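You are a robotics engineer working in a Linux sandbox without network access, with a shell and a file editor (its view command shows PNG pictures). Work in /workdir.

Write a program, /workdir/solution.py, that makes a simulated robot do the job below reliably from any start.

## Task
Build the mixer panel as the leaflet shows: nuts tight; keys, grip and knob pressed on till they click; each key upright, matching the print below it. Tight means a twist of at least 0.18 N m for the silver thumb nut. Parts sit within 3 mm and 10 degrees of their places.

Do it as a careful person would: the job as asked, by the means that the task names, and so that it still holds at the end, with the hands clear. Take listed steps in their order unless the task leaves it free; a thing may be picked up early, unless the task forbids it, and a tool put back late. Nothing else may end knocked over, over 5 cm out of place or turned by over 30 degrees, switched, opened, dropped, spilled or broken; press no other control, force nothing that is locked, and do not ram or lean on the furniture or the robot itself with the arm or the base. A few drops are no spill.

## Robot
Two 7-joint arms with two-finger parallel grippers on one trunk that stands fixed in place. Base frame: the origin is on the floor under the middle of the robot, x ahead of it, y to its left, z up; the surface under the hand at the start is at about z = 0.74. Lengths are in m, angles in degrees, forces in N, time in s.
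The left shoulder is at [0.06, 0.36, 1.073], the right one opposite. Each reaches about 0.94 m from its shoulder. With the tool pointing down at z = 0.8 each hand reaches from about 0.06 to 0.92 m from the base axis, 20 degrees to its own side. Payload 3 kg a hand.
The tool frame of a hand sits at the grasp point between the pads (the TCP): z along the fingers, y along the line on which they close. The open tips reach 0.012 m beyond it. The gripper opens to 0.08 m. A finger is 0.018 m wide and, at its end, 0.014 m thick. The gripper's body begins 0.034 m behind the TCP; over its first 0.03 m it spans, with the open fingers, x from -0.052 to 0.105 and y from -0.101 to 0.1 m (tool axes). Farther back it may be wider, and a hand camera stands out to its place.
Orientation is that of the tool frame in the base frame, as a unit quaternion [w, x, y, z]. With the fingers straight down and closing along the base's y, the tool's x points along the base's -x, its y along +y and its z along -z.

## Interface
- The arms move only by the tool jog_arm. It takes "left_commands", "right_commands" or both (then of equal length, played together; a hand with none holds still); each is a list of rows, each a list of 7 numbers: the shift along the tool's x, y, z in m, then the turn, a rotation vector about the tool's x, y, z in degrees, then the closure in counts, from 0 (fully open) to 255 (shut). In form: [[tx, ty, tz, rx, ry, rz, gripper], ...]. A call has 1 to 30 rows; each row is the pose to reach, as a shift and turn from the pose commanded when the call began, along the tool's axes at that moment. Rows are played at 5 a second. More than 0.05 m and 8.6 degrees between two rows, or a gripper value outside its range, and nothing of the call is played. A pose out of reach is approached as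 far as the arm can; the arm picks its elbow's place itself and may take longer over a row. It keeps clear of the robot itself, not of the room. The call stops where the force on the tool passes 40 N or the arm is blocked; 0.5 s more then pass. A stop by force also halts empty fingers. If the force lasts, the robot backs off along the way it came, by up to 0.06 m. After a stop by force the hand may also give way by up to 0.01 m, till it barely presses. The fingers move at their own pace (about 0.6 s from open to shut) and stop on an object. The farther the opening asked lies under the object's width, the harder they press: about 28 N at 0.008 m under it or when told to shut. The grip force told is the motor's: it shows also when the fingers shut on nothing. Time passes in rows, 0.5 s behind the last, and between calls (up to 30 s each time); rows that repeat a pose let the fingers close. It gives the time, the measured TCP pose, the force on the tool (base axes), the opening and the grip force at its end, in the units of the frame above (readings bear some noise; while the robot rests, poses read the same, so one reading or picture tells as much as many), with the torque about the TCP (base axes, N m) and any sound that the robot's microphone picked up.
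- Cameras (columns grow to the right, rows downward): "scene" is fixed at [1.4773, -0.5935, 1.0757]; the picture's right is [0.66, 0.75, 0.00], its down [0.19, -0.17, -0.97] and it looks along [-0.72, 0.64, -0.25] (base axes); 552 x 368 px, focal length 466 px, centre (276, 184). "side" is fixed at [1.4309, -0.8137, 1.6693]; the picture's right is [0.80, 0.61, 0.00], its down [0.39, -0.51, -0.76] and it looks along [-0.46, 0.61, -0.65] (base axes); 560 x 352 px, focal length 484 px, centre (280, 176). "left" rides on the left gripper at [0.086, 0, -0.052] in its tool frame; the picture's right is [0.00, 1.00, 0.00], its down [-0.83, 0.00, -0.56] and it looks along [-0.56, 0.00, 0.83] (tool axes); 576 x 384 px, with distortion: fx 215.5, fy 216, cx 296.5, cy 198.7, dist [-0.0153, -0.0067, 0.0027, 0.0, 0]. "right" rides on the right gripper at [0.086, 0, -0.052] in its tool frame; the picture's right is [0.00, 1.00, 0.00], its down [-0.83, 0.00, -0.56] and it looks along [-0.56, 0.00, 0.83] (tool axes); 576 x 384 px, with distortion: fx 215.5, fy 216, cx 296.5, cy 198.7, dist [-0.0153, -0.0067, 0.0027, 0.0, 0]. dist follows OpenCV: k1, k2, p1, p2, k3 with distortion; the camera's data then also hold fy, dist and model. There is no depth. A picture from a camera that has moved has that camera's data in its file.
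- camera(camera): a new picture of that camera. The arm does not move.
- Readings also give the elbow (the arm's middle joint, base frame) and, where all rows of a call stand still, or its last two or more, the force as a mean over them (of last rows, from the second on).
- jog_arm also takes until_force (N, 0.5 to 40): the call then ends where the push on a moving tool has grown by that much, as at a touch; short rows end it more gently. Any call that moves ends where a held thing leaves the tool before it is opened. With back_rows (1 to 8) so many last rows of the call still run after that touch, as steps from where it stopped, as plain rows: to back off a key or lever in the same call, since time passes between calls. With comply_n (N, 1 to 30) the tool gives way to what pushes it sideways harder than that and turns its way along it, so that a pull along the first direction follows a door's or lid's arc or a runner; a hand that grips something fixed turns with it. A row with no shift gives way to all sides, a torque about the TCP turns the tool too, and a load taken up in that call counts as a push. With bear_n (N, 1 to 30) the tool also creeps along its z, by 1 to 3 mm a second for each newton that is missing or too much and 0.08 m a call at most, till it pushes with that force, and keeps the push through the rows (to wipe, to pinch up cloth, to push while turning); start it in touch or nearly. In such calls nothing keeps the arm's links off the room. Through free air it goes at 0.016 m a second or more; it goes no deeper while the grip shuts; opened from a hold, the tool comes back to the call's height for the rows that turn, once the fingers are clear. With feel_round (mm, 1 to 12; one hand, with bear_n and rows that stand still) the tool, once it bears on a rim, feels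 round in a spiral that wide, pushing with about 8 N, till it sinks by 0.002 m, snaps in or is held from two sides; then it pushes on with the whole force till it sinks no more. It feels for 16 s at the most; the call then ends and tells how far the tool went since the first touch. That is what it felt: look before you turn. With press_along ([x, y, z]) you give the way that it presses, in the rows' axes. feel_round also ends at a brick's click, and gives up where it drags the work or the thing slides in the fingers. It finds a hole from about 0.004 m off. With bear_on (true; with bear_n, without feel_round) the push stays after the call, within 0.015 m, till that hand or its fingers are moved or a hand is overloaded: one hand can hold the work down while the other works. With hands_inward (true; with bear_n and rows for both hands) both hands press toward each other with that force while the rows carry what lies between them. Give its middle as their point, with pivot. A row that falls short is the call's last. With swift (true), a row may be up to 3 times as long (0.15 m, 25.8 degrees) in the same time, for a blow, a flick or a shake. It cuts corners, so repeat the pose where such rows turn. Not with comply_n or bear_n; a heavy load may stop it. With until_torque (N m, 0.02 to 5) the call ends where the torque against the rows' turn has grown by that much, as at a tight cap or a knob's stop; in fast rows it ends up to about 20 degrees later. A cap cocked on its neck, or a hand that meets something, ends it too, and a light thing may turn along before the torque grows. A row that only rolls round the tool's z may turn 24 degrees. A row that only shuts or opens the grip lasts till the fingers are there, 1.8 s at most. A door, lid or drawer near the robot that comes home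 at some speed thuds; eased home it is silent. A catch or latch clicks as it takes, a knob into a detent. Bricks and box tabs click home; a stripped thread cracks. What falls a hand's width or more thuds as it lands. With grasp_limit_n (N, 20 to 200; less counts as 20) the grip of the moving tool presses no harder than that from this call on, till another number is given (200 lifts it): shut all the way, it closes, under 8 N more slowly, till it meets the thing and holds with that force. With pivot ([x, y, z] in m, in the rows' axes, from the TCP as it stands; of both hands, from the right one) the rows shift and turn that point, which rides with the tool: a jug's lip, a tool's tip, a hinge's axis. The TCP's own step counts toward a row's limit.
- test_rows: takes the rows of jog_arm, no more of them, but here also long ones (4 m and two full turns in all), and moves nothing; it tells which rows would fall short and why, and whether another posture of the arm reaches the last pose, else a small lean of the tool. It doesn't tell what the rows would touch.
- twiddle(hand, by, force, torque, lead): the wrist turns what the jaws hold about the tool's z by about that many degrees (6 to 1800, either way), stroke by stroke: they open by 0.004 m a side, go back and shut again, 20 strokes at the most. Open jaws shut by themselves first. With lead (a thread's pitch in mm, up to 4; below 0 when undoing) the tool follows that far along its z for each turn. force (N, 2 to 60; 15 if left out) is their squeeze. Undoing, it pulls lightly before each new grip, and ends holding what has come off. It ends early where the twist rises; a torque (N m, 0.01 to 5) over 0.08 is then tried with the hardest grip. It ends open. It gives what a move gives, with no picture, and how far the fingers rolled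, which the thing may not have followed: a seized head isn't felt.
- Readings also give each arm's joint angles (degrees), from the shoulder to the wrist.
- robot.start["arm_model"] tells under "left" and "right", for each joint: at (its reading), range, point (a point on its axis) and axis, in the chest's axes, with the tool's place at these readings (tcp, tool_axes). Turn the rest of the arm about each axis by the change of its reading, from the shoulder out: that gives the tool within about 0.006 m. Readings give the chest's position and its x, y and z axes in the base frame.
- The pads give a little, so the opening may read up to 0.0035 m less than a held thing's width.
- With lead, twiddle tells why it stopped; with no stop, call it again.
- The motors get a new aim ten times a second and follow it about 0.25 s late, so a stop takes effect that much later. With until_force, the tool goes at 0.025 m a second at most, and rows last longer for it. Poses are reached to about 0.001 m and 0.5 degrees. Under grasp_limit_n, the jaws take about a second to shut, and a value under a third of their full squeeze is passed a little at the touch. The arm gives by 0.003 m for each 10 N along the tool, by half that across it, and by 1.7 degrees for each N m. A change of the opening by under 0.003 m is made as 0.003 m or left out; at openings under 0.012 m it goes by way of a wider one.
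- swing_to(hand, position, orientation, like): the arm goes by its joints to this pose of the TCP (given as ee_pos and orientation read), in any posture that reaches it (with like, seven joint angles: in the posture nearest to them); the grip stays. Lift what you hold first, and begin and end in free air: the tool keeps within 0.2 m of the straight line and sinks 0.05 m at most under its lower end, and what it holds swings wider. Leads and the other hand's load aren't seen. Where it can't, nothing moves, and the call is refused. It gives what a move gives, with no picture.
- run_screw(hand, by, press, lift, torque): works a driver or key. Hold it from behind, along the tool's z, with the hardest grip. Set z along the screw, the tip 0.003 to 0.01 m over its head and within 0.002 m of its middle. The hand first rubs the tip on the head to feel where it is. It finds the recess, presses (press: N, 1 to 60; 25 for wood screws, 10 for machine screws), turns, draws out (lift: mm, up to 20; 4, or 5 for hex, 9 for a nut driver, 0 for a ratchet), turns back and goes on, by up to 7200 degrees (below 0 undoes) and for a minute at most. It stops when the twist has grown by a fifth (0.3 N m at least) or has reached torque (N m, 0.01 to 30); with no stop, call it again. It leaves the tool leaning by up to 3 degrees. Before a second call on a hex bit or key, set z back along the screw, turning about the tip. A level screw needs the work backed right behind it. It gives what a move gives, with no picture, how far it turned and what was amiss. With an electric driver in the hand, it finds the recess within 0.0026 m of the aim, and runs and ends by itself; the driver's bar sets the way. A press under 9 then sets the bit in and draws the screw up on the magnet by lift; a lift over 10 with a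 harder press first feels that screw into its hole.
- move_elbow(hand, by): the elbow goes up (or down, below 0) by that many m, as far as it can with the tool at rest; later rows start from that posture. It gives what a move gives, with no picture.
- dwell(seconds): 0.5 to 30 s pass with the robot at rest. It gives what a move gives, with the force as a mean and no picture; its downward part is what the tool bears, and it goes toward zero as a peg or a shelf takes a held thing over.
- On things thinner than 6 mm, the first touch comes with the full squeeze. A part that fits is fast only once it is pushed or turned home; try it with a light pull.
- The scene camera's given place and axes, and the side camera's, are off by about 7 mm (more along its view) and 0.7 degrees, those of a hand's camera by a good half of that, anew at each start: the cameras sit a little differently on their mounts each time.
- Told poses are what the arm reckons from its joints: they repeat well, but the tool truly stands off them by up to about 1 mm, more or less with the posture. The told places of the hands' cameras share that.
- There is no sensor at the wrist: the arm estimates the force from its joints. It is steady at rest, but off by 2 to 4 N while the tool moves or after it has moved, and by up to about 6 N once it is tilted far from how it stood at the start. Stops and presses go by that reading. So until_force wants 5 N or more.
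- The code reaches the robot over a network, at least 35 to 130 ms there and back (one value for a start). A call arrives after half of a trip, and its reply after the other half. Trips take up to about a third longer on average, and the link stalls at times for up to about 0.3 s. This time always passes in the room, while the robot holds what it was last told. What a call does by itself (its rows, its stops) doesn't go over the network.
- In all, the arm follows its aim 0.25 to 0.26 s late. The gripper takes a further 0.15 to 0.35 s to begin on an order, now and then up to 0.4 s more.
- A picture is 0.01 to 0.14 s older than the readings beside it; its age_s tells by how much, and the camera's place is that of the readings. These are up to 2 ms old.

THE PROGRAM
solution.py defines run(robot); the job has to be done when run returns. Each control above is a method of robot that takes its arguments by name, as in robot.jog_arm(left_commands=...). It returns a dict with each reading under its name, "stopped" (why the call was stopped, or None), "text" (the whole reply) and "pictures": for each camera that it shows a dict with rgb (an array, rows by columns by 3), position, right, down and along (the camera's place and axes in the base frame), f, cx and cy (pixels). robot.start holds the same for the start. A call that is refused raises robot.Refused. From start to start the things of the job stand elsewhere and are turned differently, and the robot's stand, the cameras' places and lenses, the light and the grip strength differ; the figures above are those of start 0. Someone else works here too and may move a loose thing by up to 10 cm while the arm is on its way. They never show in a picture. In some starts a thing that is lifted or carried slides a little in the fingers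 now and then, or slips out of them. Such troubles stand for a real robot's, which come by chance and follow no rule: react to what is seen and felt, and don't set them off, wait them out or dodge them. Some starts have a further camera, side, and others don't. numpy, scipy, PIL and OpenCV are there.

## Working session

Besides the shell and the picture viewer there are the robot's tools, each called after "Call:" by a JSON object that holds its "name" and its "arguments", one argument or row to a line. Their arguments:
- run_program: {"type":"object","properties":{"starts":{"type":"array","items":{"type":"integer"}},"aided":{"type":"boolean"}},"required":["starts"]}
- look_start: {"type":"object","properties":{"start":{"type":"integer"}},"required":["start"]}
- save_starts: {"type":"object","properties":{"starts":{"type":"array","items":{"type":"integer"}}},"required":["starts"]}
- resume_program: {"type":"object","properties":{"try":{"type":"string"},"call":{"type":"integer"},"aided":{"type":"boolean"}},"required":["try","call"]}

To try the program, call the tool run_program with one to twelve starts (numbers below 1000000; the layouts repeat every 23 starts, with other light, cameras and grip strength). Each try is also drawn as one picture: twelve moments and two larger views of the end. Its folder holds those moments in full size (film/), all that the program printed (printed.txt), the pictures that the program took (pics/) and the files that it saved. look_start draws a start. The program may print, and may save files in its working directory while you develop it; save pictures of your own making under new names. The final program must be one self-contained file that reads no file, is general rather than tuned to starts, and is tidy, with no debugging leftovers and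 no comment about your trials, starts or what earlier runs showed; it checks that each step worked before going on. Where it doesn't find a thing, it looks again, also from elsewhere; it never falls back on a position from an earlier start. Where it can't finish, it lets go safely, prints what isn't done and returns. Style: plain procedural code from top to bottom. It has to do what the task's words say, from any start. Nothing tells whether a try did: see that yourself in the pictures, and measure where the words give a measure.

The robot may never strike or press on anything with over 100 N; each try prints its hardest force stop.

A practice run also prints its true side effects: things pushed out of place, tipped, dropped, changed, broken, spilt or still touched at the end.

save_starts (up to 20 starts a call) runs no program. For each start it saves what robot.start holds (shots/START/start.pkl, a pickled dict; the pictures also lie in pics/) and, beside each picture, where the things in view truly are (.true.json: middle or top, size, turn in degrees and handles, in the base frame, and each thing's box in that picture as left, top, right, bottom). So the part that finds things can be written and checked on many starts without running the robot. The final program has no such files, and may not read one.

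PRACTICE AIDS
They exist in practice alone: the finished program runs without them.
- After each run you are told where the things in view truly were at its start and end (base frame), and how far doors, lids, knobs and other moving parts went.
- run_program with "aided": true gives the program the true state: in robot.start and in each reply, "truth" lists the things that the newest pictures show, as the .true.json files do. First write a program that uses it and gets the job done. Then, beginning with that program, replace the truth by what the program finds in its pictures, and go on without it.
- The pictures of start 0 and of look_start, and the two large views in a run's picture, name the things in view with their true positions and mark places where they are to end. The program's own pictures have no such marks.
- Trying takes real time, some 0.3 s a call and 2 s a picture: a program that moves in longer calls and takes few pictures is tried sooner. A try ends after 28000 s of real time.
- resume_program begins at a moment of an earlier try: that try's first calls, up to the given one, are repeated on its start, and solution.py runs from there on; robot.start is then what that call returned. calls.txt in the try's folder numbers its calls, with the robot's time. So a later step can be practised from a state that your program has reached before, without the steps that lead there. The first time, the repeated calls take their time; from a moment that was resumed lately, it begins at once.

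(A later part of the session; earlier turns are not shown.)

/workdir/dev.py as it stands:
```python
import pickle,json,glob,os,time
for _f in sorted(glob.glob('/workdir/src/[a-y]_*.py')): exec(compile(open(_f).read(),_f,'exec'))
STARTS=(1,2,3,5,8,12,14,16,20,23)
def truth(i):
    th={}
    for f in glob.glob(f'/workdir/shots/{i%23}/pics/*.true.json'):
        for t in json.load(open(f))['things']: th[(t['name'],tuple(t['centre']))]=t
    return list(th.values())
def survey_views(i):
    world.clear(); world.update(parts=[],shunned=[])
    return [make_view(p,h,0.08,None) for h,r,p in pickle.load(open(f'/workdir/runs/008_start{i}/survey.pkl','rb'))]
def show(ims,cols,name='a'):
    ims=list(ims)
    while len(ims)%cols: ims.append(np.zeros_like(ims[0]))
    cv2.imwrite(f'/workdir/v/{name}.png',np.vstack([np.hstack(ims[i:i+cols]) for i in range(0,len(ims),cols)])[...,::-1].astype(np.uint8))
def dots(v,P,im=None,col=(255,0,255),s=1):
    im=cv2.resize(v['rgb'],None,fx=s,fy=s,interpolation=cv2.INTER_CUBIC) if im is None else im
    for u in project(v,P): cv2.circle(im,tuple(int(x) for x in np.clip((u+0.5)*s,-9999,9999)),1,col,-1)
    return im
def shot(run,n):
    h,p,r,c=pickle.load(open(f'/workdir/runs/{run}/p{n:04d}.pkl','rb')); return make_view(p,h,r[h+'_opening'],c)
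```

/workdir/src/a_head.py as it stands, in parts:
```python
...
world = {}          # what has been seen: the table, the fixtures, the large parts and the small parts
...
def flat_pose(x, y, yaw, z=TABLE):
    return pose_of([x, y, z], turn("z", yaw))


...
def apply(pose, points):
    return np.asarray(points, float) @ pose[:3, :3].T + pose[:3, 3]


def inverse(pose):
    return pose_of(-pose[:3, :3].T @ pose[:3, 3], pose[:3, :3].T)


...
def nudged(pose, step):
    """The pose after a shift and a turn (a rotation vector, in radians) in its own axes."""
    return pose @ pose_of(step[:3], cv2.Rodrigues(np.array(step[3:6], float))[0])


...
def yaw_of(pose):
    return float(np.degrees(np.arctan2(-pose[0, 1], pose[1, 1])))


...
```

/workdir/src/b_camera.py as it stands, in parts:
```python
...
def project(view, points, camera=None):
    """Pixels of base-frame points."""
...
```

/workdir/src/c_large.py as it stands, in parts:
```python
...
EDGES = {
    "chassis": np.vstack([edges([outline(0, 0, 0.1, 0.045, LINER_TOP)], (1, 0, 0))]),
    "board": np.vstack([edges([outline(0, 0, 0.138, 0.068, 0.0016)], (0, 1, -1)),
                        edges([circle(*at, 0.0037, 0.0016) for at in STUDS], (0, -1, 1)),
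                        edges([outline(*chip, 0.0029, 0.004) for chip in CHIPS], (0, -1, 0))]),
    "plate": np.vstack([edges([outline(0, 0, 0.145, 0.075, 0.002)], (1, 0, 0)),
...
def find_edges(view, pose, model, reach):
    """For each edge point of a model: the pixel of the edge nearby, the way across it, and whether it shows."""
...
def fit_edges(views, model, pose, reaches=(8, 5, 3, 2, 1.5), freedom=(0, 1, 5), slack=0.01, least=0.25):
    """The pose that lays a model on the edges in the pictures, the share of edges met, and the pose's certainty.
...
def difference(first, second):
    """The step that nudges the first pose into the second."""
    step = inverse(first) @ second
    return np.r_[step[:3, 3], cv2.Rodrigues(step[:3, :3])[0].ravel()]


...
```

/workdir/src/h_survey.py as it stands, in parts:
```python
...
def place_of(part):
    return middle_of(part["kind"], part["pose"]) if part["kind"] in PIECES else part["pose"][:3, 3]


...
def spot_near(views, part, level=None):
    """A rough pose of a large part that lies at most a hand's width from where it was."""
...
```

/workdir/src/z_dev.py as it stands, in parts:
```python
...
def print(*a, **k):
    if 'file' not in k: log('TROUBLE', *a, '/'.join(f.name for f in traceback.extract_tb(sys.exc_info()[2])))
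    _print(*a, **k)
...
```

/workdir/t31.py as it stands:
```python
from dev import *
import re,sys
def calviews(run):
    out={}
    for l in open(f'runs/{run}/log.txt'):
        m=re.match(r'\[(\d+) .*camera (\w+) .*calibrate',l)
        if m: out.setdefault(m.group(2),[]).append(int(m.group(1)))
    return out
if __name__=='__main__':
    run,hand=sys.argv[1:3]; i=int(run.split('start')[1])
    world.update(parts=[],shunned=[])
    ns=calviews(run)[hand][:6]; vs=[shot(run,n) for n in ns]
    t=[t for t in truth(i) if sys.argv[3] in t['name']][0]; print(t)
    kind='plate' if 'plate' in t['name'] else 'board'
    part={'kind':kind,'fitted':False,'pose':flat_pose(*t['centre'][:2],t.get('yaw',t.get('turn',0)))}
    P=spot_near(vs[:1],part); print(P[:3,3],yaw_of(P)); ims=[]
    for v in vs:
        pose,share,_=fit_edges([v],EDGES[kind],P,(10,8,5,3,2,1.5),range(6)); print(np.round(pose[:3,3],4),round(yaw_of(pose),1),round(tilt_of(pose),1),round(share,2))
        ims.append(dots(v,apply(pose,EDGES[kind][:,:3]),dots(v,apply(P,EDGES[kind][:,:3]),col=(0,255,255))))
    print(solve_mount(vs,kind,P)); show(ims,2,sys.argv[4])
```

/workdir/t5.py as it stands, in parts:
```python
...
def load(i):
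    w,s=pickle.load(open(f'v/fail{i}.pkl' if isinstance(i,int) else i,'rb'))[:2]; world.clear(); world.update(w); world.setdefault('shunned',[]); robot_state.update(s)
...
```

View /workdir/v/a.png

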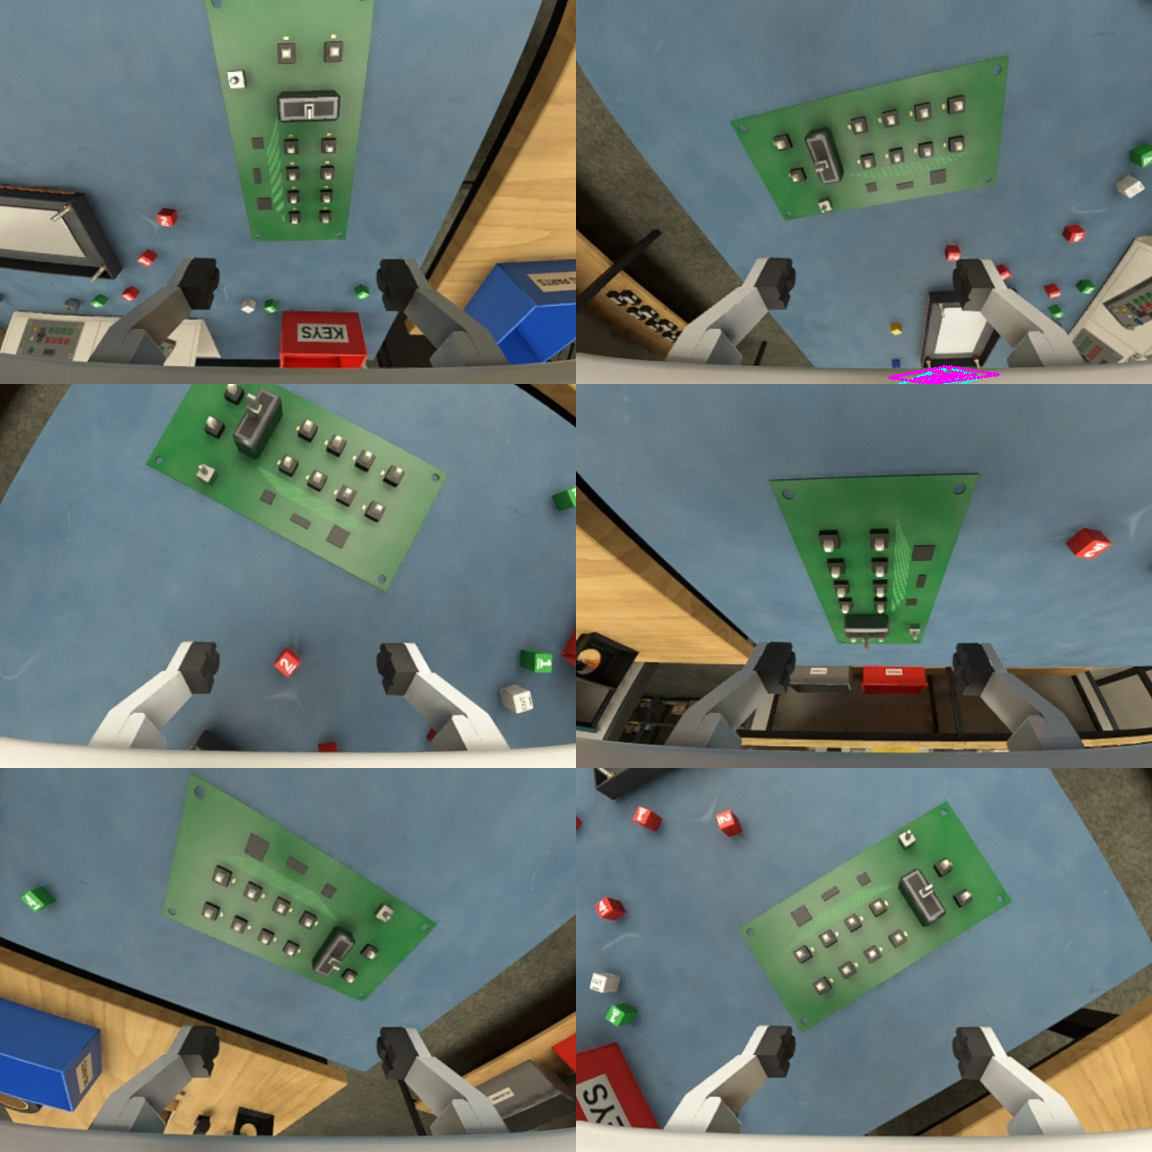

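View /workdir/v/b.png

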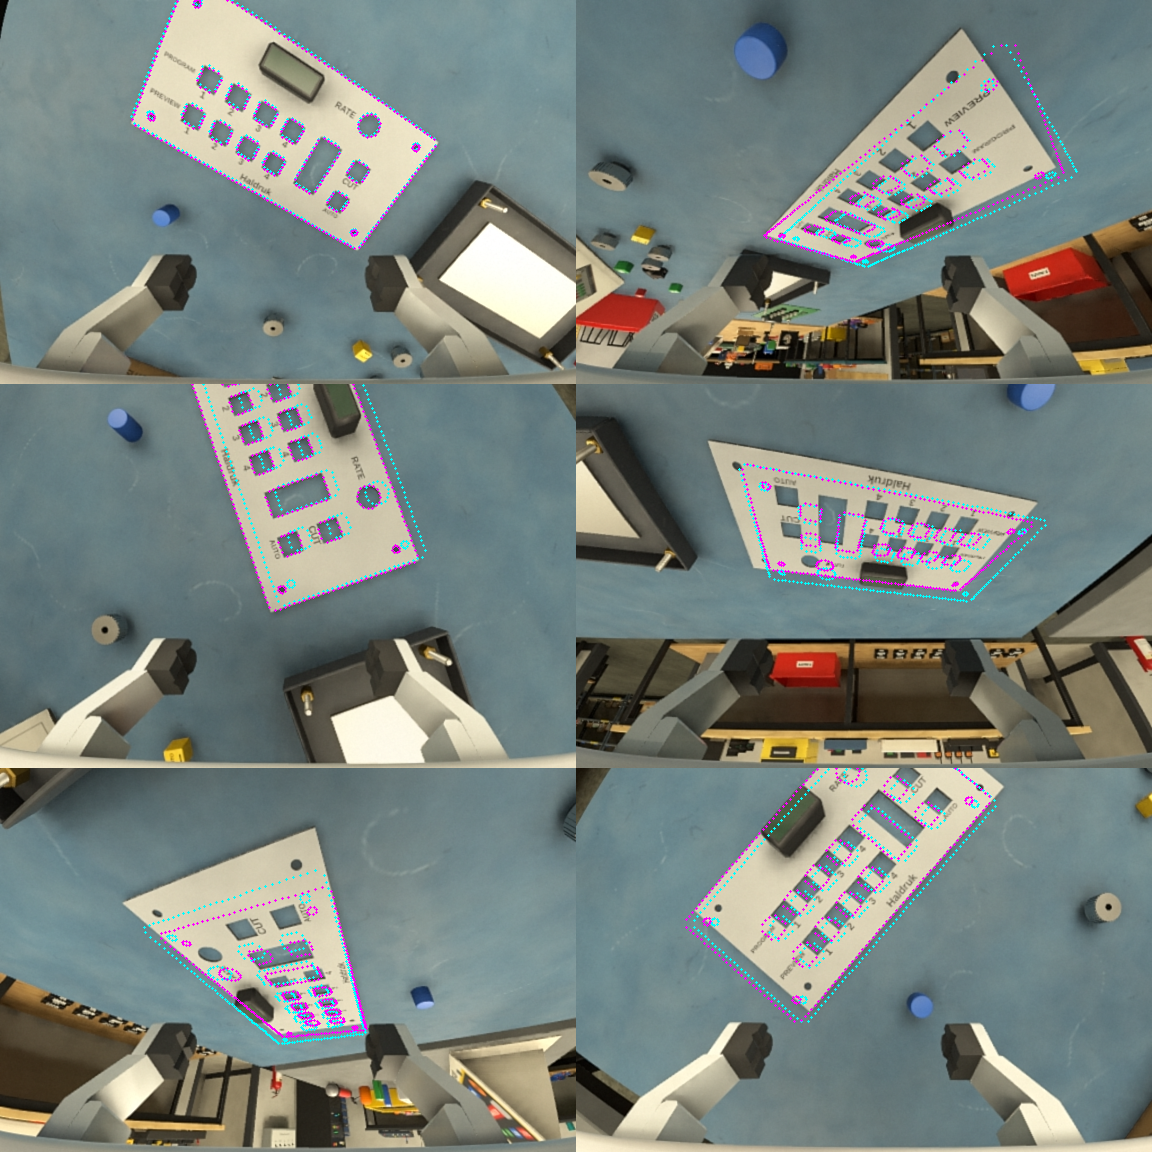

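```bash
cd /workdir && python3 t31.py 024_start30 right board a
```

```text
{'name': 'circuit board', 'centre': [0.783, -0.414, 0.763], 'size': [0.276, 0.136, 0.046], 'yaw': 2.0, 'tilt': 0, 'foot_top_z': [0.74, 0.786], 'box': [-53, 159, 67, 273]}
[ 0.78  -0.415  0.74 ] 2.0
[ 0.7805 -0.4148  0.7348] 1.9 0.4 1.0
[ 0.7807 -0.4119  0.735 ] 2.0 0.6 1.0
[ 0.7819 -0.4177  0.7359] 1.6 0.3 1.0
[ 0.7853 -0.4127  0.735 ] 2.0 0.4 0.96
[ 0.7836 -0.4135  0.735 ] 2.0 0.2 1.0
[ 0.7847 -0.411   0.736 ] 1.9 0.1 1.0
[-0.00025248  0.00301828 -0.00665977 -0.00114261 -0.00390118 -0.00456282]
```

View /workdir/v/a.png

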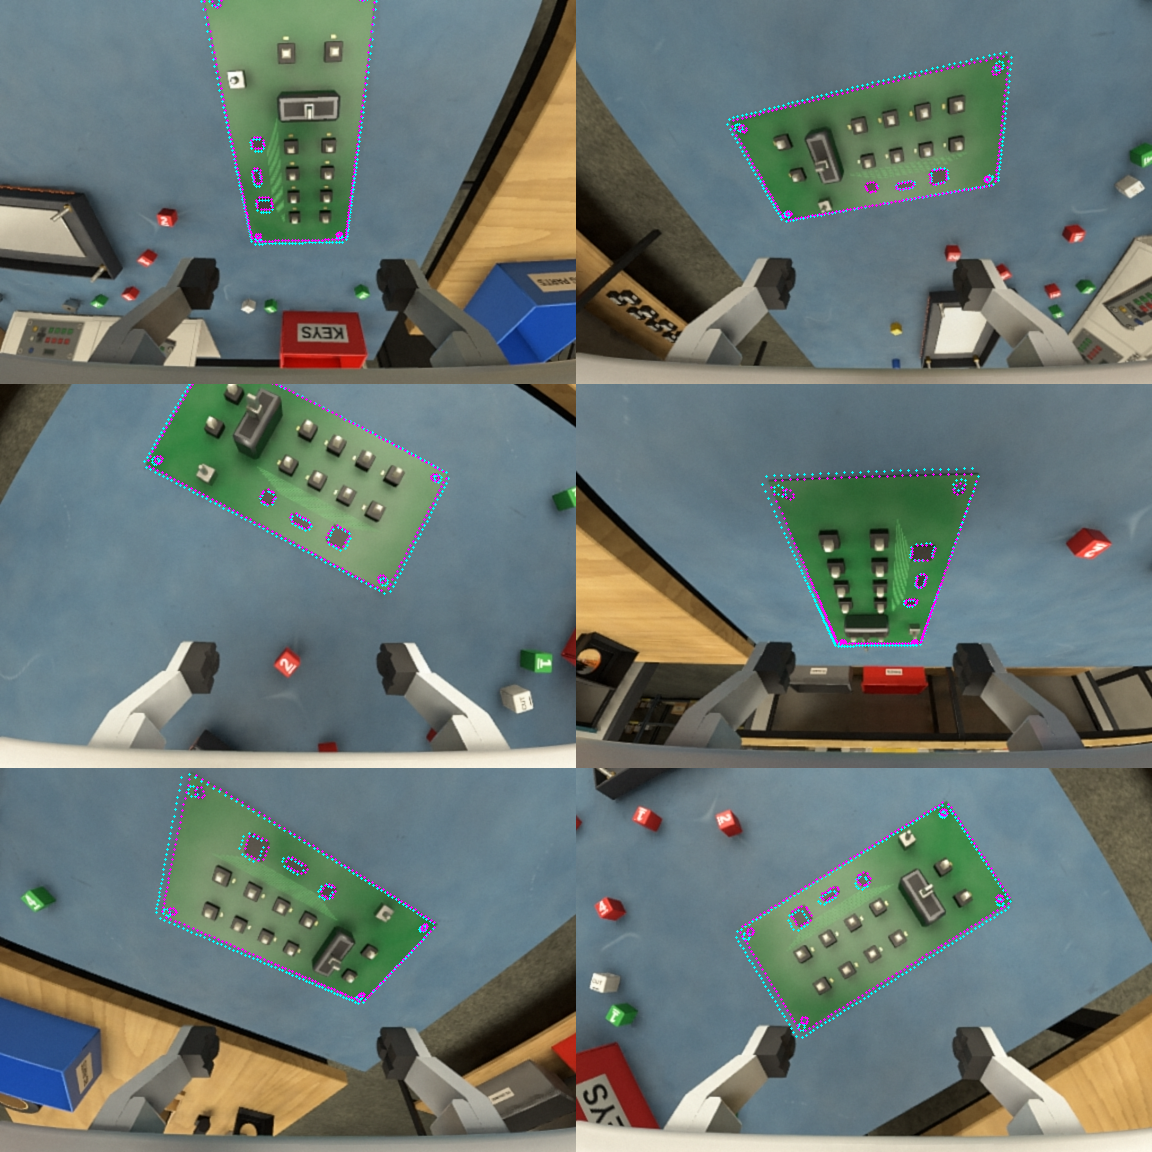

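```bash
cd /workdir && cat > t32.py <<'E'
from t31 import *
import glob
for d in sorted(glob.glob('runs/024_start*')):
    run=d[5:]; cv=calviews(run)
    for h in cv:
        _,p,r,c=pickle.load(open(f'runs/{run}/p{cv[h][0]:04d}.pkl','rb'))
        w,s,_=pickle.load(open(f'runs/{run}/cp_end.pkl','rb')); c=s[h]['correction']
        print(run,h,{k:v for k,v in p.items() if k in('f','fy','cx','cy','dist','model')},None if c is None else np.round(c*1000,1))
E
python3 t32.py
```

```text
024_start24 right {'f': 215.5, 'cx': 296.5, 'cy': 198.7, 'fy': 216.0, 'dist': array([-0.0153, -0.0067,  0.0027,  0.    ,  0.    ]), 'model': 'radial'} [ 1.5 -3.5 -5.2  3.4 -5.8  0.2]
024_start24 left {'f': 215.5, 'cx': 296.5, 'cy': 198.7, 'fy': 216.0, 'dist': array([-0.0153, -0.0067,  0.0027,  0.    ,  0.    ]), 'model': 'radial'} [ 2.4 -0.5 -6.7 -4.2  5.3  1.4]
024_start25 right {'f': 215.5, 'cx': 296.5, 'cy': 198.7, 'fy': 216.0, 'dist': array([-0.0153, -0.0067,  0.0027,  0.    ,  0.    ]), 'model': 'radial'} [-0.8 -0.   6.2  1.5 -3.   1.5]
024_start25 left {'f': 215.5, 'cx': 296.5, 'cy': 198.7, 'fy': 216.0, 'dist': array([-0.0153, -0.0067,  0.0027,  0.    ,  0.    ]), 'model': 'radial'} [ 0.3 -1.2  1.2 -4.9  5.2  7.5]
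024_start26 right {'f': 215.5, 'cx': 296.5, 'cy': 198.7, 'fy': 216.0, 'dist': array([-0.0153, -0.0067,  0.0027,  0.    ,  0.    ]), 'model': 'radial'} [-2.7  0.6  5.1  4.3 -6.5  8.9]
024_start26 left {'f': 215.5, 'cx': 296.5, 'cy': 198.7, 'fy': 216.0, 'dist': array([-0.0153, -0.0067,  0.0027,  0.    ,  0.    ]), 'model': 'radial'} [-3.2  1.9  9.2  0.8 -1.8  8.1]
024_start28 right {'f': 215.5, 'cx': 296.5, 'cy': 198.7, 'fy': 216.0, 'dist': array([-0.0153, -0.0067,  0.0027,  0.    ,  0.    ]), 'model': 'radial'} [ 3.5 -1.2 -1.1  2.9  1.2  6.5]
024_start28 left {'f': 215.5, 'cx': 296.5, 'cy': 198.7, 'fy': 216.0, 'dist': array([-0.0153, -0.0067,  0.0027,  0.    ,  0.    ]), 'model': 'radial'} [ 0.9  4.5  2.9 -3.3  5.6  3.1]
024_start30 right {'f': 215.5, 'cx': 296.5, 'cy': 198.7, 'fy': 216.0, 'dist': array([-0.0153, -0.0067,  0.0027,  0.    ,  0.    ]), 'model': 'radial'} [-0.3  3.  -6.7 -1.2 -3.8 -4.8]
024_start30 left {'f': 215.5, 'cx': 296.5, 'cy': 198.7, 'fy': 216.0, 'dist': array([-0.0153, -0.0067,  0.0027,  0.    ,  0.    ]), 'model': 'radial'} [ 3.9  5.8  3.7 -3.6  1.3 -5.7]
024_start32 right {'f': 215.5, 'cx': 296.5, 'cy': 198.7, 'fy': 216.0, 'dist': array([-0.0153, -0.0067,  0.0027,  0.    ,  0.    ]), 'model': 'radial'} [ 3.7 -2.1  1.  -2.  -0.1  8.1]
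024_start32 left {'f': 215.5, 'cx': 296.5, 'cy': 198.7, 'fy': 216.0, 'dist': array([-0.0153, -0.0067,  0.0027,  0.    ,  0.    ]), 'model': 'radial'} [ 0.4  2.6  7.2 -4.1  2.6  3.1]
024_start33 right {'f': 215.5, 'cx': 296.5, 'cy': 198.7, 'fy': 216.0, 'dist': array([-0.0153, -0.0067,  0.0027,  0.    ,  0.    ]), 'model': 'radial'} [-6.3 -0.1  0.4 -3.  -0.8  1.1]
024_start33 left {'f': 215.5, 'cx': 296.5, 'cy': 198.7, 'fy': 216.0, 'dist': array([-0.0153, -0.0067,  0.0027,  0.    ,  0.    ]), 'model': 'radial'} [ -0.    3.7 -12.2   5.9  -1.9  -1.9]
024_start35 right {'f': 215.5, 'cx': 296.5, 'cy': 198.7, 'fy': 216.0, 'dist': array([-0.0153, -0.0067,  0.0027,  0.    ,  0.    ]), 'model': 'radial'} [ 0.1 -2.8  4.2  5.   1.4  2. ]
024_start35 left {'f': 215.5, 'cx': 296.5, 'cy': 198.7, 'fy': 216.0, 'dist': array([-0.0153, -0.0067,  0.0027,  0.    ,  0.    ]), 'model': 'radial'} None
024_start37 right {'f': 215.5, 'cx': 296.5, 'cy': 198.7, 'fy': 216.0, 'dist': array([-0.0153, -0.0067,  0.0027,  0.    ,  0.    ]), 'model': 'radial'} [0.1 2.4 1.5 0.5 3.2 5.8]
024_start37 left {'f': 215.5, 'cx': 296.5, 'cy': 198.7, 'fy': 216.0, 'dist': array([-0.0153, -0.0067,  0.0027,  0.    ,  0.    ]), 'model': 'radial'} [-3.5  1.6 16.8 -4.3 -0.9 -0.9]
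024_start39 right {'f': 215.5, 'cx': 296.5, 'cy': 198.7, 'fy': 216.0, 'dist': array([-0.0153, -0.0067,  0.0027,  0.    ,  0.    ]), 'model': 'radial'} [3.2 2.9 1.1 1.1 1.3 5.1]
024_start39 left {'f': 215.5, 'cx': 296.5, 'cy': 198.7, 'fy': 216.0, 'dist': array([-0.0153, -0.0067,  0.0027,  0.    ,  0.    ]), 'model': 'radial'} [ -0.4   1.3   1.9  -2.4 -10.3  -4.7]
024_start42 right {'f': 215.5, 'cx': 296.5, 'cy': 198.7, 'fy': 216.0, 'dist': array([-0.0153, -0.0067,  0.0027,  0.    ,  0.    ]), 'model': 'radial'} [ 1.9 -3.8  1.2  2.  -6.7 -3.3]
024_start42 left {'f': 215.5, 'cx': 296.5, 'cy': 198.7, 'fy': 216.0, 'dist': array([-0.0153, -0.0067,  0.0027,  0.    ,  0.    ]), 'model': 'radial'} [-2.5 -2.2  0.6 -0.3  0.8  1.1]
024_start43 right {'f': 215.5, 'cx': 296.5, 'cy': 198.7, 'fy': 216.0, 'dist': array([-0.0153, -0.0067,  0.0027,  0.    ,  0.    ]), 'model': 'radial'} [-0.2  1.3 -5.1  3.4 -2.1  0.6]
024_start43 left {'f': 215.5, 'cx': 296.5, 'cy': 198.7, 'fy': 216.0, 'dist': array([-0.0153, -0.0067,  0.0027,  0.    ,  0.    ]), 'model': 'radial'} [-5.8  4.4  0.1  2.8 -3.1 -0.9]
```

```bash
cd /workdir && cat > t33.py <<'E'
from t31 import *
import glob
def bundle(vs,kind,P,c,freef):
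    model=EDGES[kind]; obs=[]
    for v in vs:
        v=dict(v,camera=nudged(v['told'],c))
        pose,share,_=fit_edges([v],model,P,(10,8,5,3,2,1.5),range(6))
        if share>0.5:
            px,ac,sh,_=find_edges(v,pose,model,1.5); obs.append((v,px[sh],ac[sh],model[sh,:3]))
    def miss(x):
        part=nudged(P,[x[6],x[7],x[10]*('z' in freef),0,0,x[8]]); out=[]
        for v,px,ac,m in obs:
            w=dict(v,focal=v['focal']*(1+x[9]*('f' in freef)))
            out.append(((project(w,apply(part,m),nudged(v['told'],x[:6]))-px)*ac).sum(1)-x[11]*('b' in freef))
        return np.concatenate(out+[x[9:]*1e-3])
    f=least_squares(miss,np.r_[c,np.zeros(6)],loss='soft_l1',f_scale=0.3,x_scale=0.001)
    return f.x,np.sqrt(np.mean(np.minimum(f.fun**2,1))),len(obs)
for d in sorted(glob.glob('runs/024_start*')):
    run=d[5:]; cv=calviews(run); w,s,_=pickle.load(open(f'runs/{run}/cp_1.pkl' if os.path.exists(f'runs/{run}/cp_1.pkl') else f'runs/{run}/cp_end.pkl','rb'))
    if run[-2:] not in sys.argv[1:]: continue
    for h in cv:
        world.clear(); world.update(w); c=s[h]['correction']
        if c is None: continue
        vs=[shot(run,n) for n in cv[h][-6:]]
        part=min(map(part_named,('plate','board')),key=lambda p:np.linalg.norm(place_of(p)[:2]-vs[0]['told'][:2,3]))
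        for fr in ('','f','b','fb','fbz'):
            x,rms,n=bundle(vs,part['kind'],part['pose'],c,fr); print(run,h,part['kind'],n,f'{fr:4s}',np.round(x[:6]*1000,1),'f%',round(x[9]*100,2),'z',round(x[10]*1000,1),'b',round(x[11],2),'rms',round(rms,3))
E
python3 t33.py 30 37 33
```

```text
024_start30 right board 6      [ -0.7   0.7  -4.9  -6.6   0.1 -14.6] f% 0.0 z 0.0 b 0.0 rms 0.556
024_start30 right board 6 f    [ -0.7   1.   -9.2  -6.3  -0.2 -13.2] f% 1.96 z 0.0 b 0.0 rms 0.537
024_start30 right board 6 b    [ -0.7   0.8  -4.6  -6.1   0.2 -14.6] f% 0.0 z 0.0 b -0.11 rms 0.56
024_start30 right board 6 fb   [ -0.7   1.   -9.   -5.8  -0.1 -13.3] f% 2.0 z -0.0 b -0.14 rms 0.541
024_start30 right board 6 fbz  [ -0.7   3.3  -7.1  -1.6  -1.1 -10.1] f% -0.07 z 2.9 b -0.04 rms 0.254
024_start30 left plate 6      [ 3.3  5.6  3.5 -4.6  4.  -7.5] f% 0.0 z 0.0 b 0.0 rms 0.226
024_start30 left plate 6 f    [ 3.3  5.6  3.7 -4.7  4.  -7.6] f% -0.09 z 0.0 b 0.0 rms 0.225
024_start30 left plate 6 b    [ 3.3  5.6  3.4 -4.7  4.1 -7.6] f% 0.0 z 0.0 b 0.04 rms 0.223
024_start30 left plate 6 fb   [ 3.3  5.6  3.7 -4.8  4.1 -7.6] f% -0.12 z 0.0 b 0.04 rms 0.222
024_start30 left plate 6 fbz  [ 3.3  5.5  3.6 -5.   4.3 -7.7] f% -0.04 z -0.1 b 0.04 rms 0.221
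024_start33 right board 6      [-5.9 -0.2  0.6 -3.  -2.3  1.1] f% 0.0 z 0.0 b 0.0 rms 0.276
024_start33 right board 6 f    [-5.9 -0.1 -0.4 -2.7 -2.3  1.2] f% 0.5 z 0.0 b 0.0 rms 0.268
024_start33 right board 6 b    [-5.9 -0.2  0.7 -2.8 -2.2  0.9] f% 0.0 z 0.0 b -0.07 rms 0.274
024_start33 right board 6 fb   [-5.9 -0.1 -0.3 -2.5 -2.3  1.1] f% 0.5 z -0.0 b -0.07 rms 0.267
024_start33 right board 6 fbz  [-5.9  0.4  0.3 -2.2 -2.3  1.2] f% -0.2 z 0.8 b -0.0 rms 0.217
024_start33 left plate 6      [  0.1   3.9 -12.3   6.1  -3.6   2.7] f% 0.0 z 0.0 b 0.0 rms 0.241
024_start33 left plate 6 f    [  0.1   3.9 -12.4   6.2  -3.6   2.7] f% 0.05 z 0.0 b 0.0 rms 0.24
024_start33 left plate 6 b    [  0.1   3.9 -12.3   6.2  -3.6   2.6] f% 0.0 z 0.0 b -0.02 rms 0.24
024_start33 left plate 6 fb   [  0.1   3.9 -12.4   6.2  -3.6   2.6] f% 0.06 z 0.0 b -0.02 rms 0.24
024_start33 left plate 6 fbz  [  0.1   3.6 -12.6   5.7  -3.6   2.7] f% 0.26 z -0.3 b -0.02 rms 0.236
024_start37 right plate 6      [-0.2  0.3  2.6 -5.3  4.5  1.7] f% 0.0 z 0.0 b 0.0 rms 0.43
024_start37 right plate 6 f    [-0.2  0.6 -0.1 -4.3  4.5  1.3] f% 1.25 z 0.0 b 0.0 rms 0.398
024_start37 right plate 6 b    [-0.2  0.3  2.5 -5.3  4.5  1.7] f% 0.0 z 0.0 b 0.01 rms 0.43
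024_start37 right plate 6 fb   [-0.2  0.6 -0.1 -4.3  4.5  1.4] f% 1.25 z 0.0 b -0.01 rms 0.398
024_start37 right plate 6 fbz  [ 0.1  2.2  1.  -1.2  3.5  2.3] f% 0.04 z 1.7 b 0.02 rms 0.3
024_start37 left board 6      [-3.4  1.9 16.8 -3.4 -0.3 -4.6] f% 0.0 z 0.0 b 0.0 rms 0.249
024_start37 left board 6 f    [-3.5  1.8 18.3 -3.6 -0.1 -3.8] f% -0.74 z 0.0 b 0.0 rms 0.232
024_start37 left board 6 b    [-3.4  1.9 16.8 -3.3 -0.3 -4.5] f% 0.0 z 0.0 b -0.01 rms 0.249
024_start37 left board 6 fb   [-3.5  1.8 18.3 -3.6 -0.1 -3.7] f% -0.74 z 0.0 b -0.0 rms 0.232
024_start37 left board 6 fbz  [-3.6  1.6 17.8 -4.   0.5 -4.4] f% -0.35 z -0.4 b -0.02 rms 0.217
```

```bash
cd /workdir && cat > t34.py <<'E'
from t31 import *
import glob
def solve(views,name,pose):
    sightings = []
    for view in views:
        part={'kind':name,'pose':pose,'fitted':True}
        fits=[fit_edges([view], EDGES[name], g, (14,10, 8, 5, 3, 2, 1.5), range(6)) for g in (pose,spot_near([view],part))]
        seen, share, certainty = max(fits,key=lambda f:f[1])
        if share > 0.5:
            relative = inverse(view["camera"]) @ seen
            lever = np.stack([difference(relative, nudged(np.eye(4), 1e-6 * k) @ relative) / 1e-6 for k in np.eye(6)], 1)
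            spread = 0.09 * np.linalg.inv(certainty) + lever @ np.diag([0.0003 ** 2] * 3 + [0.001 ** 2] * 3) @ lever.T
            sightings.append((view["told"], relative, np.linalg.cholesky(np.linalg.inv(spread)).T))
    def misses(values):
        part = nudged(pose, values[6:])
        return np.concatenate([weight @ difference(nudged(told, values[:6]) @ relative, part)
                               for told, relative, weight in sightings]
                              + [values[:3] / 0.008, values[3:6] / 0.015, values[8:11] / [0.002, 0.003, 0.003]])
    f=least_squares(misses, np.zeros(12), loss="soft_l1", x_scale=0.001)
    return f.x,len(sightings),np.sqrt(np.mean(f.fun**2)),np.sqrt(np.diag(np.linalg.inv(f.jac.T@f.jac)))
for d in sorted(glob.glob('runs/02[014]_start*')):
    run=d[5:]; cv=calviews(run); w,s,_=pickle.load(open(f'runs/{run}/cp_1.pkl' if os.path.exists(f'runs/{run}/cp_1.pkl') else f'runs/{run}/cp_end.pkl','rb'))
    for h in cv:
        world.clear(); world.update(w); c=s[h]['correction']
        vs=[shot(run,n) for n in cv[h][-6:]]
        part=min(map(part_named,('plate','board')),key=lambda p:np.linalg.norm(place_of(p)[:2]-vs[0]['told'][:2,3]))
        x,n,rms,sd=solve(vs,part['kind'],flat_pose(*part['pose'][:2,3],yaw_of(part['pose'])))
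        t=[t for t in truth(int(run.split('start')[1])) if part['kind'] in t['name']][0]
        print(run,h,part['kind'],n,'dc',None if c is None else np.round((x[:6]-c)*1000,1),'z',round(x[8]*1000,1),'+-',round(sd[8]*1000,1),'tilt',np.round(x[9:11]*1000,1),'xy',np.round((nudged(part['pose'],x[6:])[:2,3]-t['centre'][:2])*1000,1),'rms',round(rms,2),flush=True)
E
python3 t34.py
```

```text
020_start0 right board 6 dc [ 0.   0.1 -0.2  0.1 -0.  -0. ] z 0.4 +- 0.5 tilt [1.1 1.3] xy [-0.9  0. ] rms 0.91
020_start0 left plate 6 dc [ 0.  -0.1  0.2  0.  -0.   0. ] z -0.3 +- 0.7 tilt [-3.1 -1.9] xy [0.9 1.1] rms 1.31
020_start11 right board 6 dc [-0.  -0.  -0.  -0.1 -0.   0.5] z 0.1 +- 0.5 tilt [ 2.2 -1. ] xy [-0.2  1.4] rms 0.86
020_start11 left plate 6 dc [ 0.  -0.   0.1  0.   0.  -0. ] z -0.2 +- 0.5 tilt [0. 2.] xy [-0.1 -0.1] rms 1.04
020_start13 right board 6 dc [-0.  -0.1 -0.1 -0.4  0.3 -0.7] z 0.1 +- 0.6 tilt [-1.2  1.2] xy [ 0.6 -0.7] rms 1.23
020_start13 left plate 6 dc [ 0.   0.1 -0.3 -0.  -0.   0. ] z 0.6 +- 0.5 tilt [-0.9 -2.5] xy [ 1.1 -1. ] rms 1.0
020_start15 right board 6 dc [ 0.   0.2 -0.2  0.2 -0.  -0.2] z 0.4 +- 0.6 tilt [-0.7  1.4] xy [-0.2  0.3] rms 1.13
020_start15 left plate 6 dc [ 0.  -0.2  0.4  0.  -0.1  0.1] z -0.8 +- 0.6 tilt [-0.7 -0.4] xy [1.  0.2] rms 1.11
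020_start17 right board 6 dc [-0.   0.  -0.1 -0.  -0.1  0.4] z 0.2 +- 0.5 tilt [1.8 2.2] xy [-0.8  0.5] rms 1.36
020_start17 left plate 6 dc [ 0.  -0.1  0.1 -0.   0.  -0.1] z -0.2 +- 0.7 tilt [ 0.4 -2.5] xy [-0.4 -0. ] rms 0.87
020_start18 right board 6 dc [ 0.   0.2 -0.4  0.  -0.  -0. ] z 0.8 +- 0.6 tilt [-0.7 -2.7] xy [-0.  -0.4] rms 1.11
020_start18 left plate 6 dc [ 0.  -0.1  0.1 -0.  -0.   0. ] z -0.2 +- 0.6 tilt [ 1.3 -1.4] xy [-0.6  0.3] rms 0.87
020_start21 right board 6 dc [-0.  -0.  -0.  -0.   0.1  0. ] z -0.0 +- 0.6 tilt [ 1.3 -0.4] xy [-0.2 -1.1] rms 0.99
020_start21 left plate 6 dc [ 0.  -0.2  0.3 -0.  -0.   0. ] z -0.7 +- 0.4 tilt [-0.3  0.2] xy [-0.1 -0.6] rms 1.18
020_start22 right board 6 dc [-0.1 -0.  -0.1 -0.1  0.3  0. ] z 0.1 +- 0.5 tilt [-1.2  0.7] xy [0.4 1.1] rms 1.13
020_start22 left plate 6 dc [-0.  -0.1  0.2 -0.   0.  -0. ] z -0.4 +- 0.5 tilt [ 0.1 -0.5] xy [ 0.5 -0. ] rms 0.91
021_start0 right board 6 dc [ 0.   0.1 -0.3 -0.  -0.2  0.1] z 0.6 +- 0.5 tilt [1.1 1. ] xy [-1.1 -0.2] rms 0.95
021_start0 left plate 6 dc [ 0.  -0.1  0.1 -0.  -0.   0. ] z -0.2 +- 0.7 tilt [-3.2 -2. ] xy [1.  1.2] rms 1.31
021_start10 right board 6 dc [ 0.  -0.1  0.2  0.1 -0.1  0.2] z -0.5 +- 0.5 tilt [-3.1  1.8] xy [-0.5 -1. ] rms 0.76
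021_start10 left plate 6 dc [-0.  -0.2  0.3  0.   0.1 -0.1] z -0.6 +- 0.6 tilt [-0.6 -2.3] xy [-0.8  0.1] rms 1.11
021_start13 right board 6 dc [-0.   0.2 -0.3  0.2  0.2  0. ] z 0.5 +- 0.6 tilt [-1.1  1. ] xy [ 0.5 -0.6] rms 1.52
021_start13 left plate 6 dc [-0.   0.1 -0.2  0.   0.  -0.1] z 0.5 +- 0.5 tilt [-0.9 -2.5] xy [ 1.1 -1. ] rms 0.94
021_start15 right board 6 dc [-0.   0.2 -0.2  0.2  0.  -0. ] z 0.3 +- 0.6 tilt [-1.8  1.3] xy [-0.2  0.3] rms 1.06
021_start15 left plate 6 dc [ 0.  -0.2  0.3 -0.  -0.1  0.1] z -0.6 +- 0.6 tilt [-0.7 -0.8] xy [1.  0.2] rms 0.95
021_start19 right plate 6 dc [-0.   0.3 -0.4  0.   0.   0. ] z 1.2 +- 0.5 tilt [-3.   1.7] xy [ 0.9 -0.7] rms 1.46
021_start19 left board 6 dc [-0.  -0.3  0.4 -0.1  0.1 -0.1] z -1.0 +- 0.5 tilt [0.6 0.2] xy [-60.1  43.1] rms 0.74
021_start4 right board 6 dc [-0.   0.2 -0.3  0.1  0.1  0. ] z 0.5 +- 0.6 tilt [-0.1 -1.7] xy [-0.7  0.5] rms 0.83
021_start4 left board 6 dc [ 0.  -0.1  0.4  0.  -0.1 -0. ] z -0.7 +- 0.6 tilt [-0.6 -1. ] xy [0.2 0.2] rms 0.67
021_start6 right board 6 dc [ 0.   0.  -0.1 -0.1  0.   0. ] z 0.3 +- 0.6 tilt [-2.2 -0.7] xy [-0.3  1.2] rms 1.14
021_start6 left plate 6 dc [ 0.  -0.1  0.1  0.  -0.   0.1] z -0.3 +- 0.5 tilt [-1.   1.5] xy [-0.3  0.3] rms 0.96
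021_start8 right plate 6 dc [ 0.2  0.3 -0.7  0.7 -1.   0.3] z 1.4 +- 0.5 tilt [-2.6  0.9] xy [-0.6 -0.6] rms 1.19
021_start8 left board 6 dc [ 0.1 -0.4  0.8  0.3 -0.6  1.2] z -1.2 +- 0.5 tilt [-1.4  0.2] xy [0.  0.5] rms 0.64
024_start24 right board 6 dc [ 0.   0.2 -0.4  0.  -0.1  0.1] z 0.8 +- 0.6 tilt [-0.7 -0. ] xy [-0.2  0.3] rms 0.93
024_start24 left plate 6 dc [ 0.  -0.   0.  -0.  -0.   0.1] z -0.1 +- 0.5 tilt [-1.5 -0.6] xy [0.8 0.5] rms 0.89
024_start25 right board 6 dc [-0.   0.2 -0.3  0.   0.1 -0.1] z 0.8 +- 0.5 tilt [ 0.6 -1.1] xy [-0.9  0.4] rms 1.1
024_start25 left plate 6 dc [-0.   0.1 -0.2  0.   0.1 -0.1] z 0.3 +- 0.5 tilt [ 0.6 -0.1] xy [0.7 0.8] rms 0.83
024_start26 right board 6 dc [-0.   0.2 -0.4 -0.   0.1 -0.1] z 0.8 +- 0.6 tilt [1.3 0.7] xy [ 1.3 -0.3] rms 1.03
024_start26 left plate 6 dc [-0.   0.1 -0.2  0.  -0.   0. ] z 0.5 +- 0.5 tilt [-0.7 -0. ] xy [-0.1  0.2] rms 1.65
024_start28 right board 6 dc [-0.   0.2 -0.4  0.1  0.   0. ] z 0.6 +- 0.7 tilt [ 0.3 -3.6] xy [0. 1.] rms 0.91
024_start28 left plate 6 dc [ 0.  -0.1  0.1 -0.  -0.   0.1] z -0.3 +- 0.5 tilt [ 0.6 -1.3] xy [ 0.1 -0.5] rms 1.03
024_start30 right board 6 dc [-0.   0.4 -0.7  0.1 -0.   0.1] z 3.0 +- 0.6 tilt [0.1 1.9] xy [-1.4  0.5] rms 1.89
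024_start30 left plate 6 dc [-0.1 -0.2  0.  -0.8  0.2  0.2] z -0.2 +- 0.6 tilt [-1.3  2.2] xy [-0.7 -0.4] rms 1.26
024_start32 right board 6 dc [ 0.  -0.   0.  -0.  -0.1  0.2] z -0.1 +- 0.5 tilt [-0.3 -1.3] xy [ 0.8 -0.9] rms 0.98
024_start32 left plate 6 dc [ 0.  -0.   0.1 -0.  -0.2  0.2] z -0.2 +- 0.4 tilt [ 0.4 -1.4] xy [0.1 0.3] rms 1.17
024_start33 right board 6 dc [ 0.   0.1 -0.3 -0.1  0.1 -0.2] z 0.5 +- 0.5 tilt [-1.2  1.3] xy [-1.   0.4] rms 0.66
024_start33 left plate 6 dc [ 0.  -0.1  0.1 -0.  -0.  -0. ] z -0.2 +- 0.6 tilt [ 1.3 -1.7] xy [ 0.4 -0.8] rms 1.34
024_start35 right board 6 dc [-0.   0.  -0.1 -0.1  0.3 -0.6] z 0.2 +- 0.6 tilt [-2.3 -2.1] xy [-0.7 -0.6] rms 0.78
024_start35 left plate 6 dc None z -1.4 +- 0.6 tilt [ 0.7 -3.4] xy [0.2 0.7] rms 1.44
024_start37 right plate 6 dc [ 0.   0.3 -0.4 -0.  -0.  -0. ] z 1.7 +- 0.5 tilt [ 0.  -0.8] xy [-0.2 -0.2] rms 1.82
024_start37 left board 6 dc [-0.  -0.1  0.2 -0.4 -0.2  0.7] z -0.3 +- 0.5 tilt [-0.9 -1.6] xy [ 0.1 -0.5] rms 1.0
024_start39 right board 6 dc [ 0.   0.3 -0.5  0.1 -0.1  0.3] z 0.8 +- 0.6 tilt [ 1.2 -1.2] xy [1.1 0.3] rms 0.82
024_start39 left plate 6 dc [ 0. -0.  0. -0. -0.  0.] z -0.0 +- 0.5 tilt [-2.7 -0.9] xy [ 0.8 -0.1] rms 1.29
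024_start42 right plate 6 dc [-0.1  0.6 -1.3 -0.3  0.3 -0.8] z 2.4 +- 0.6 tilt [-1.  -1.6] xy [0.4 1.5] rms 1.09
024_start42 left board 6 dc [-0.  -0.4  0.5  0.1 -0.1  0.2] z -0.9 +- 0.5 tilt [ 0.8 -1.3] xy [ 0.6 -0.1] rms 0.91
024_start43 right board 6 dc [-0.   0.1 -0.1  0.1  0.2 -0.2] z 0.3 +- 0.4 tilt [0.3 0.5] xy [-0.   0.7] rms 0.84
024_start43 left plate 6 dc [ 0.  -0.1  0.1  0.  -0.   0. ] z -0.4 +- 0.4 tilt [-0.6 -0.2] xy [-0.7  0.6] rms 0.86
```

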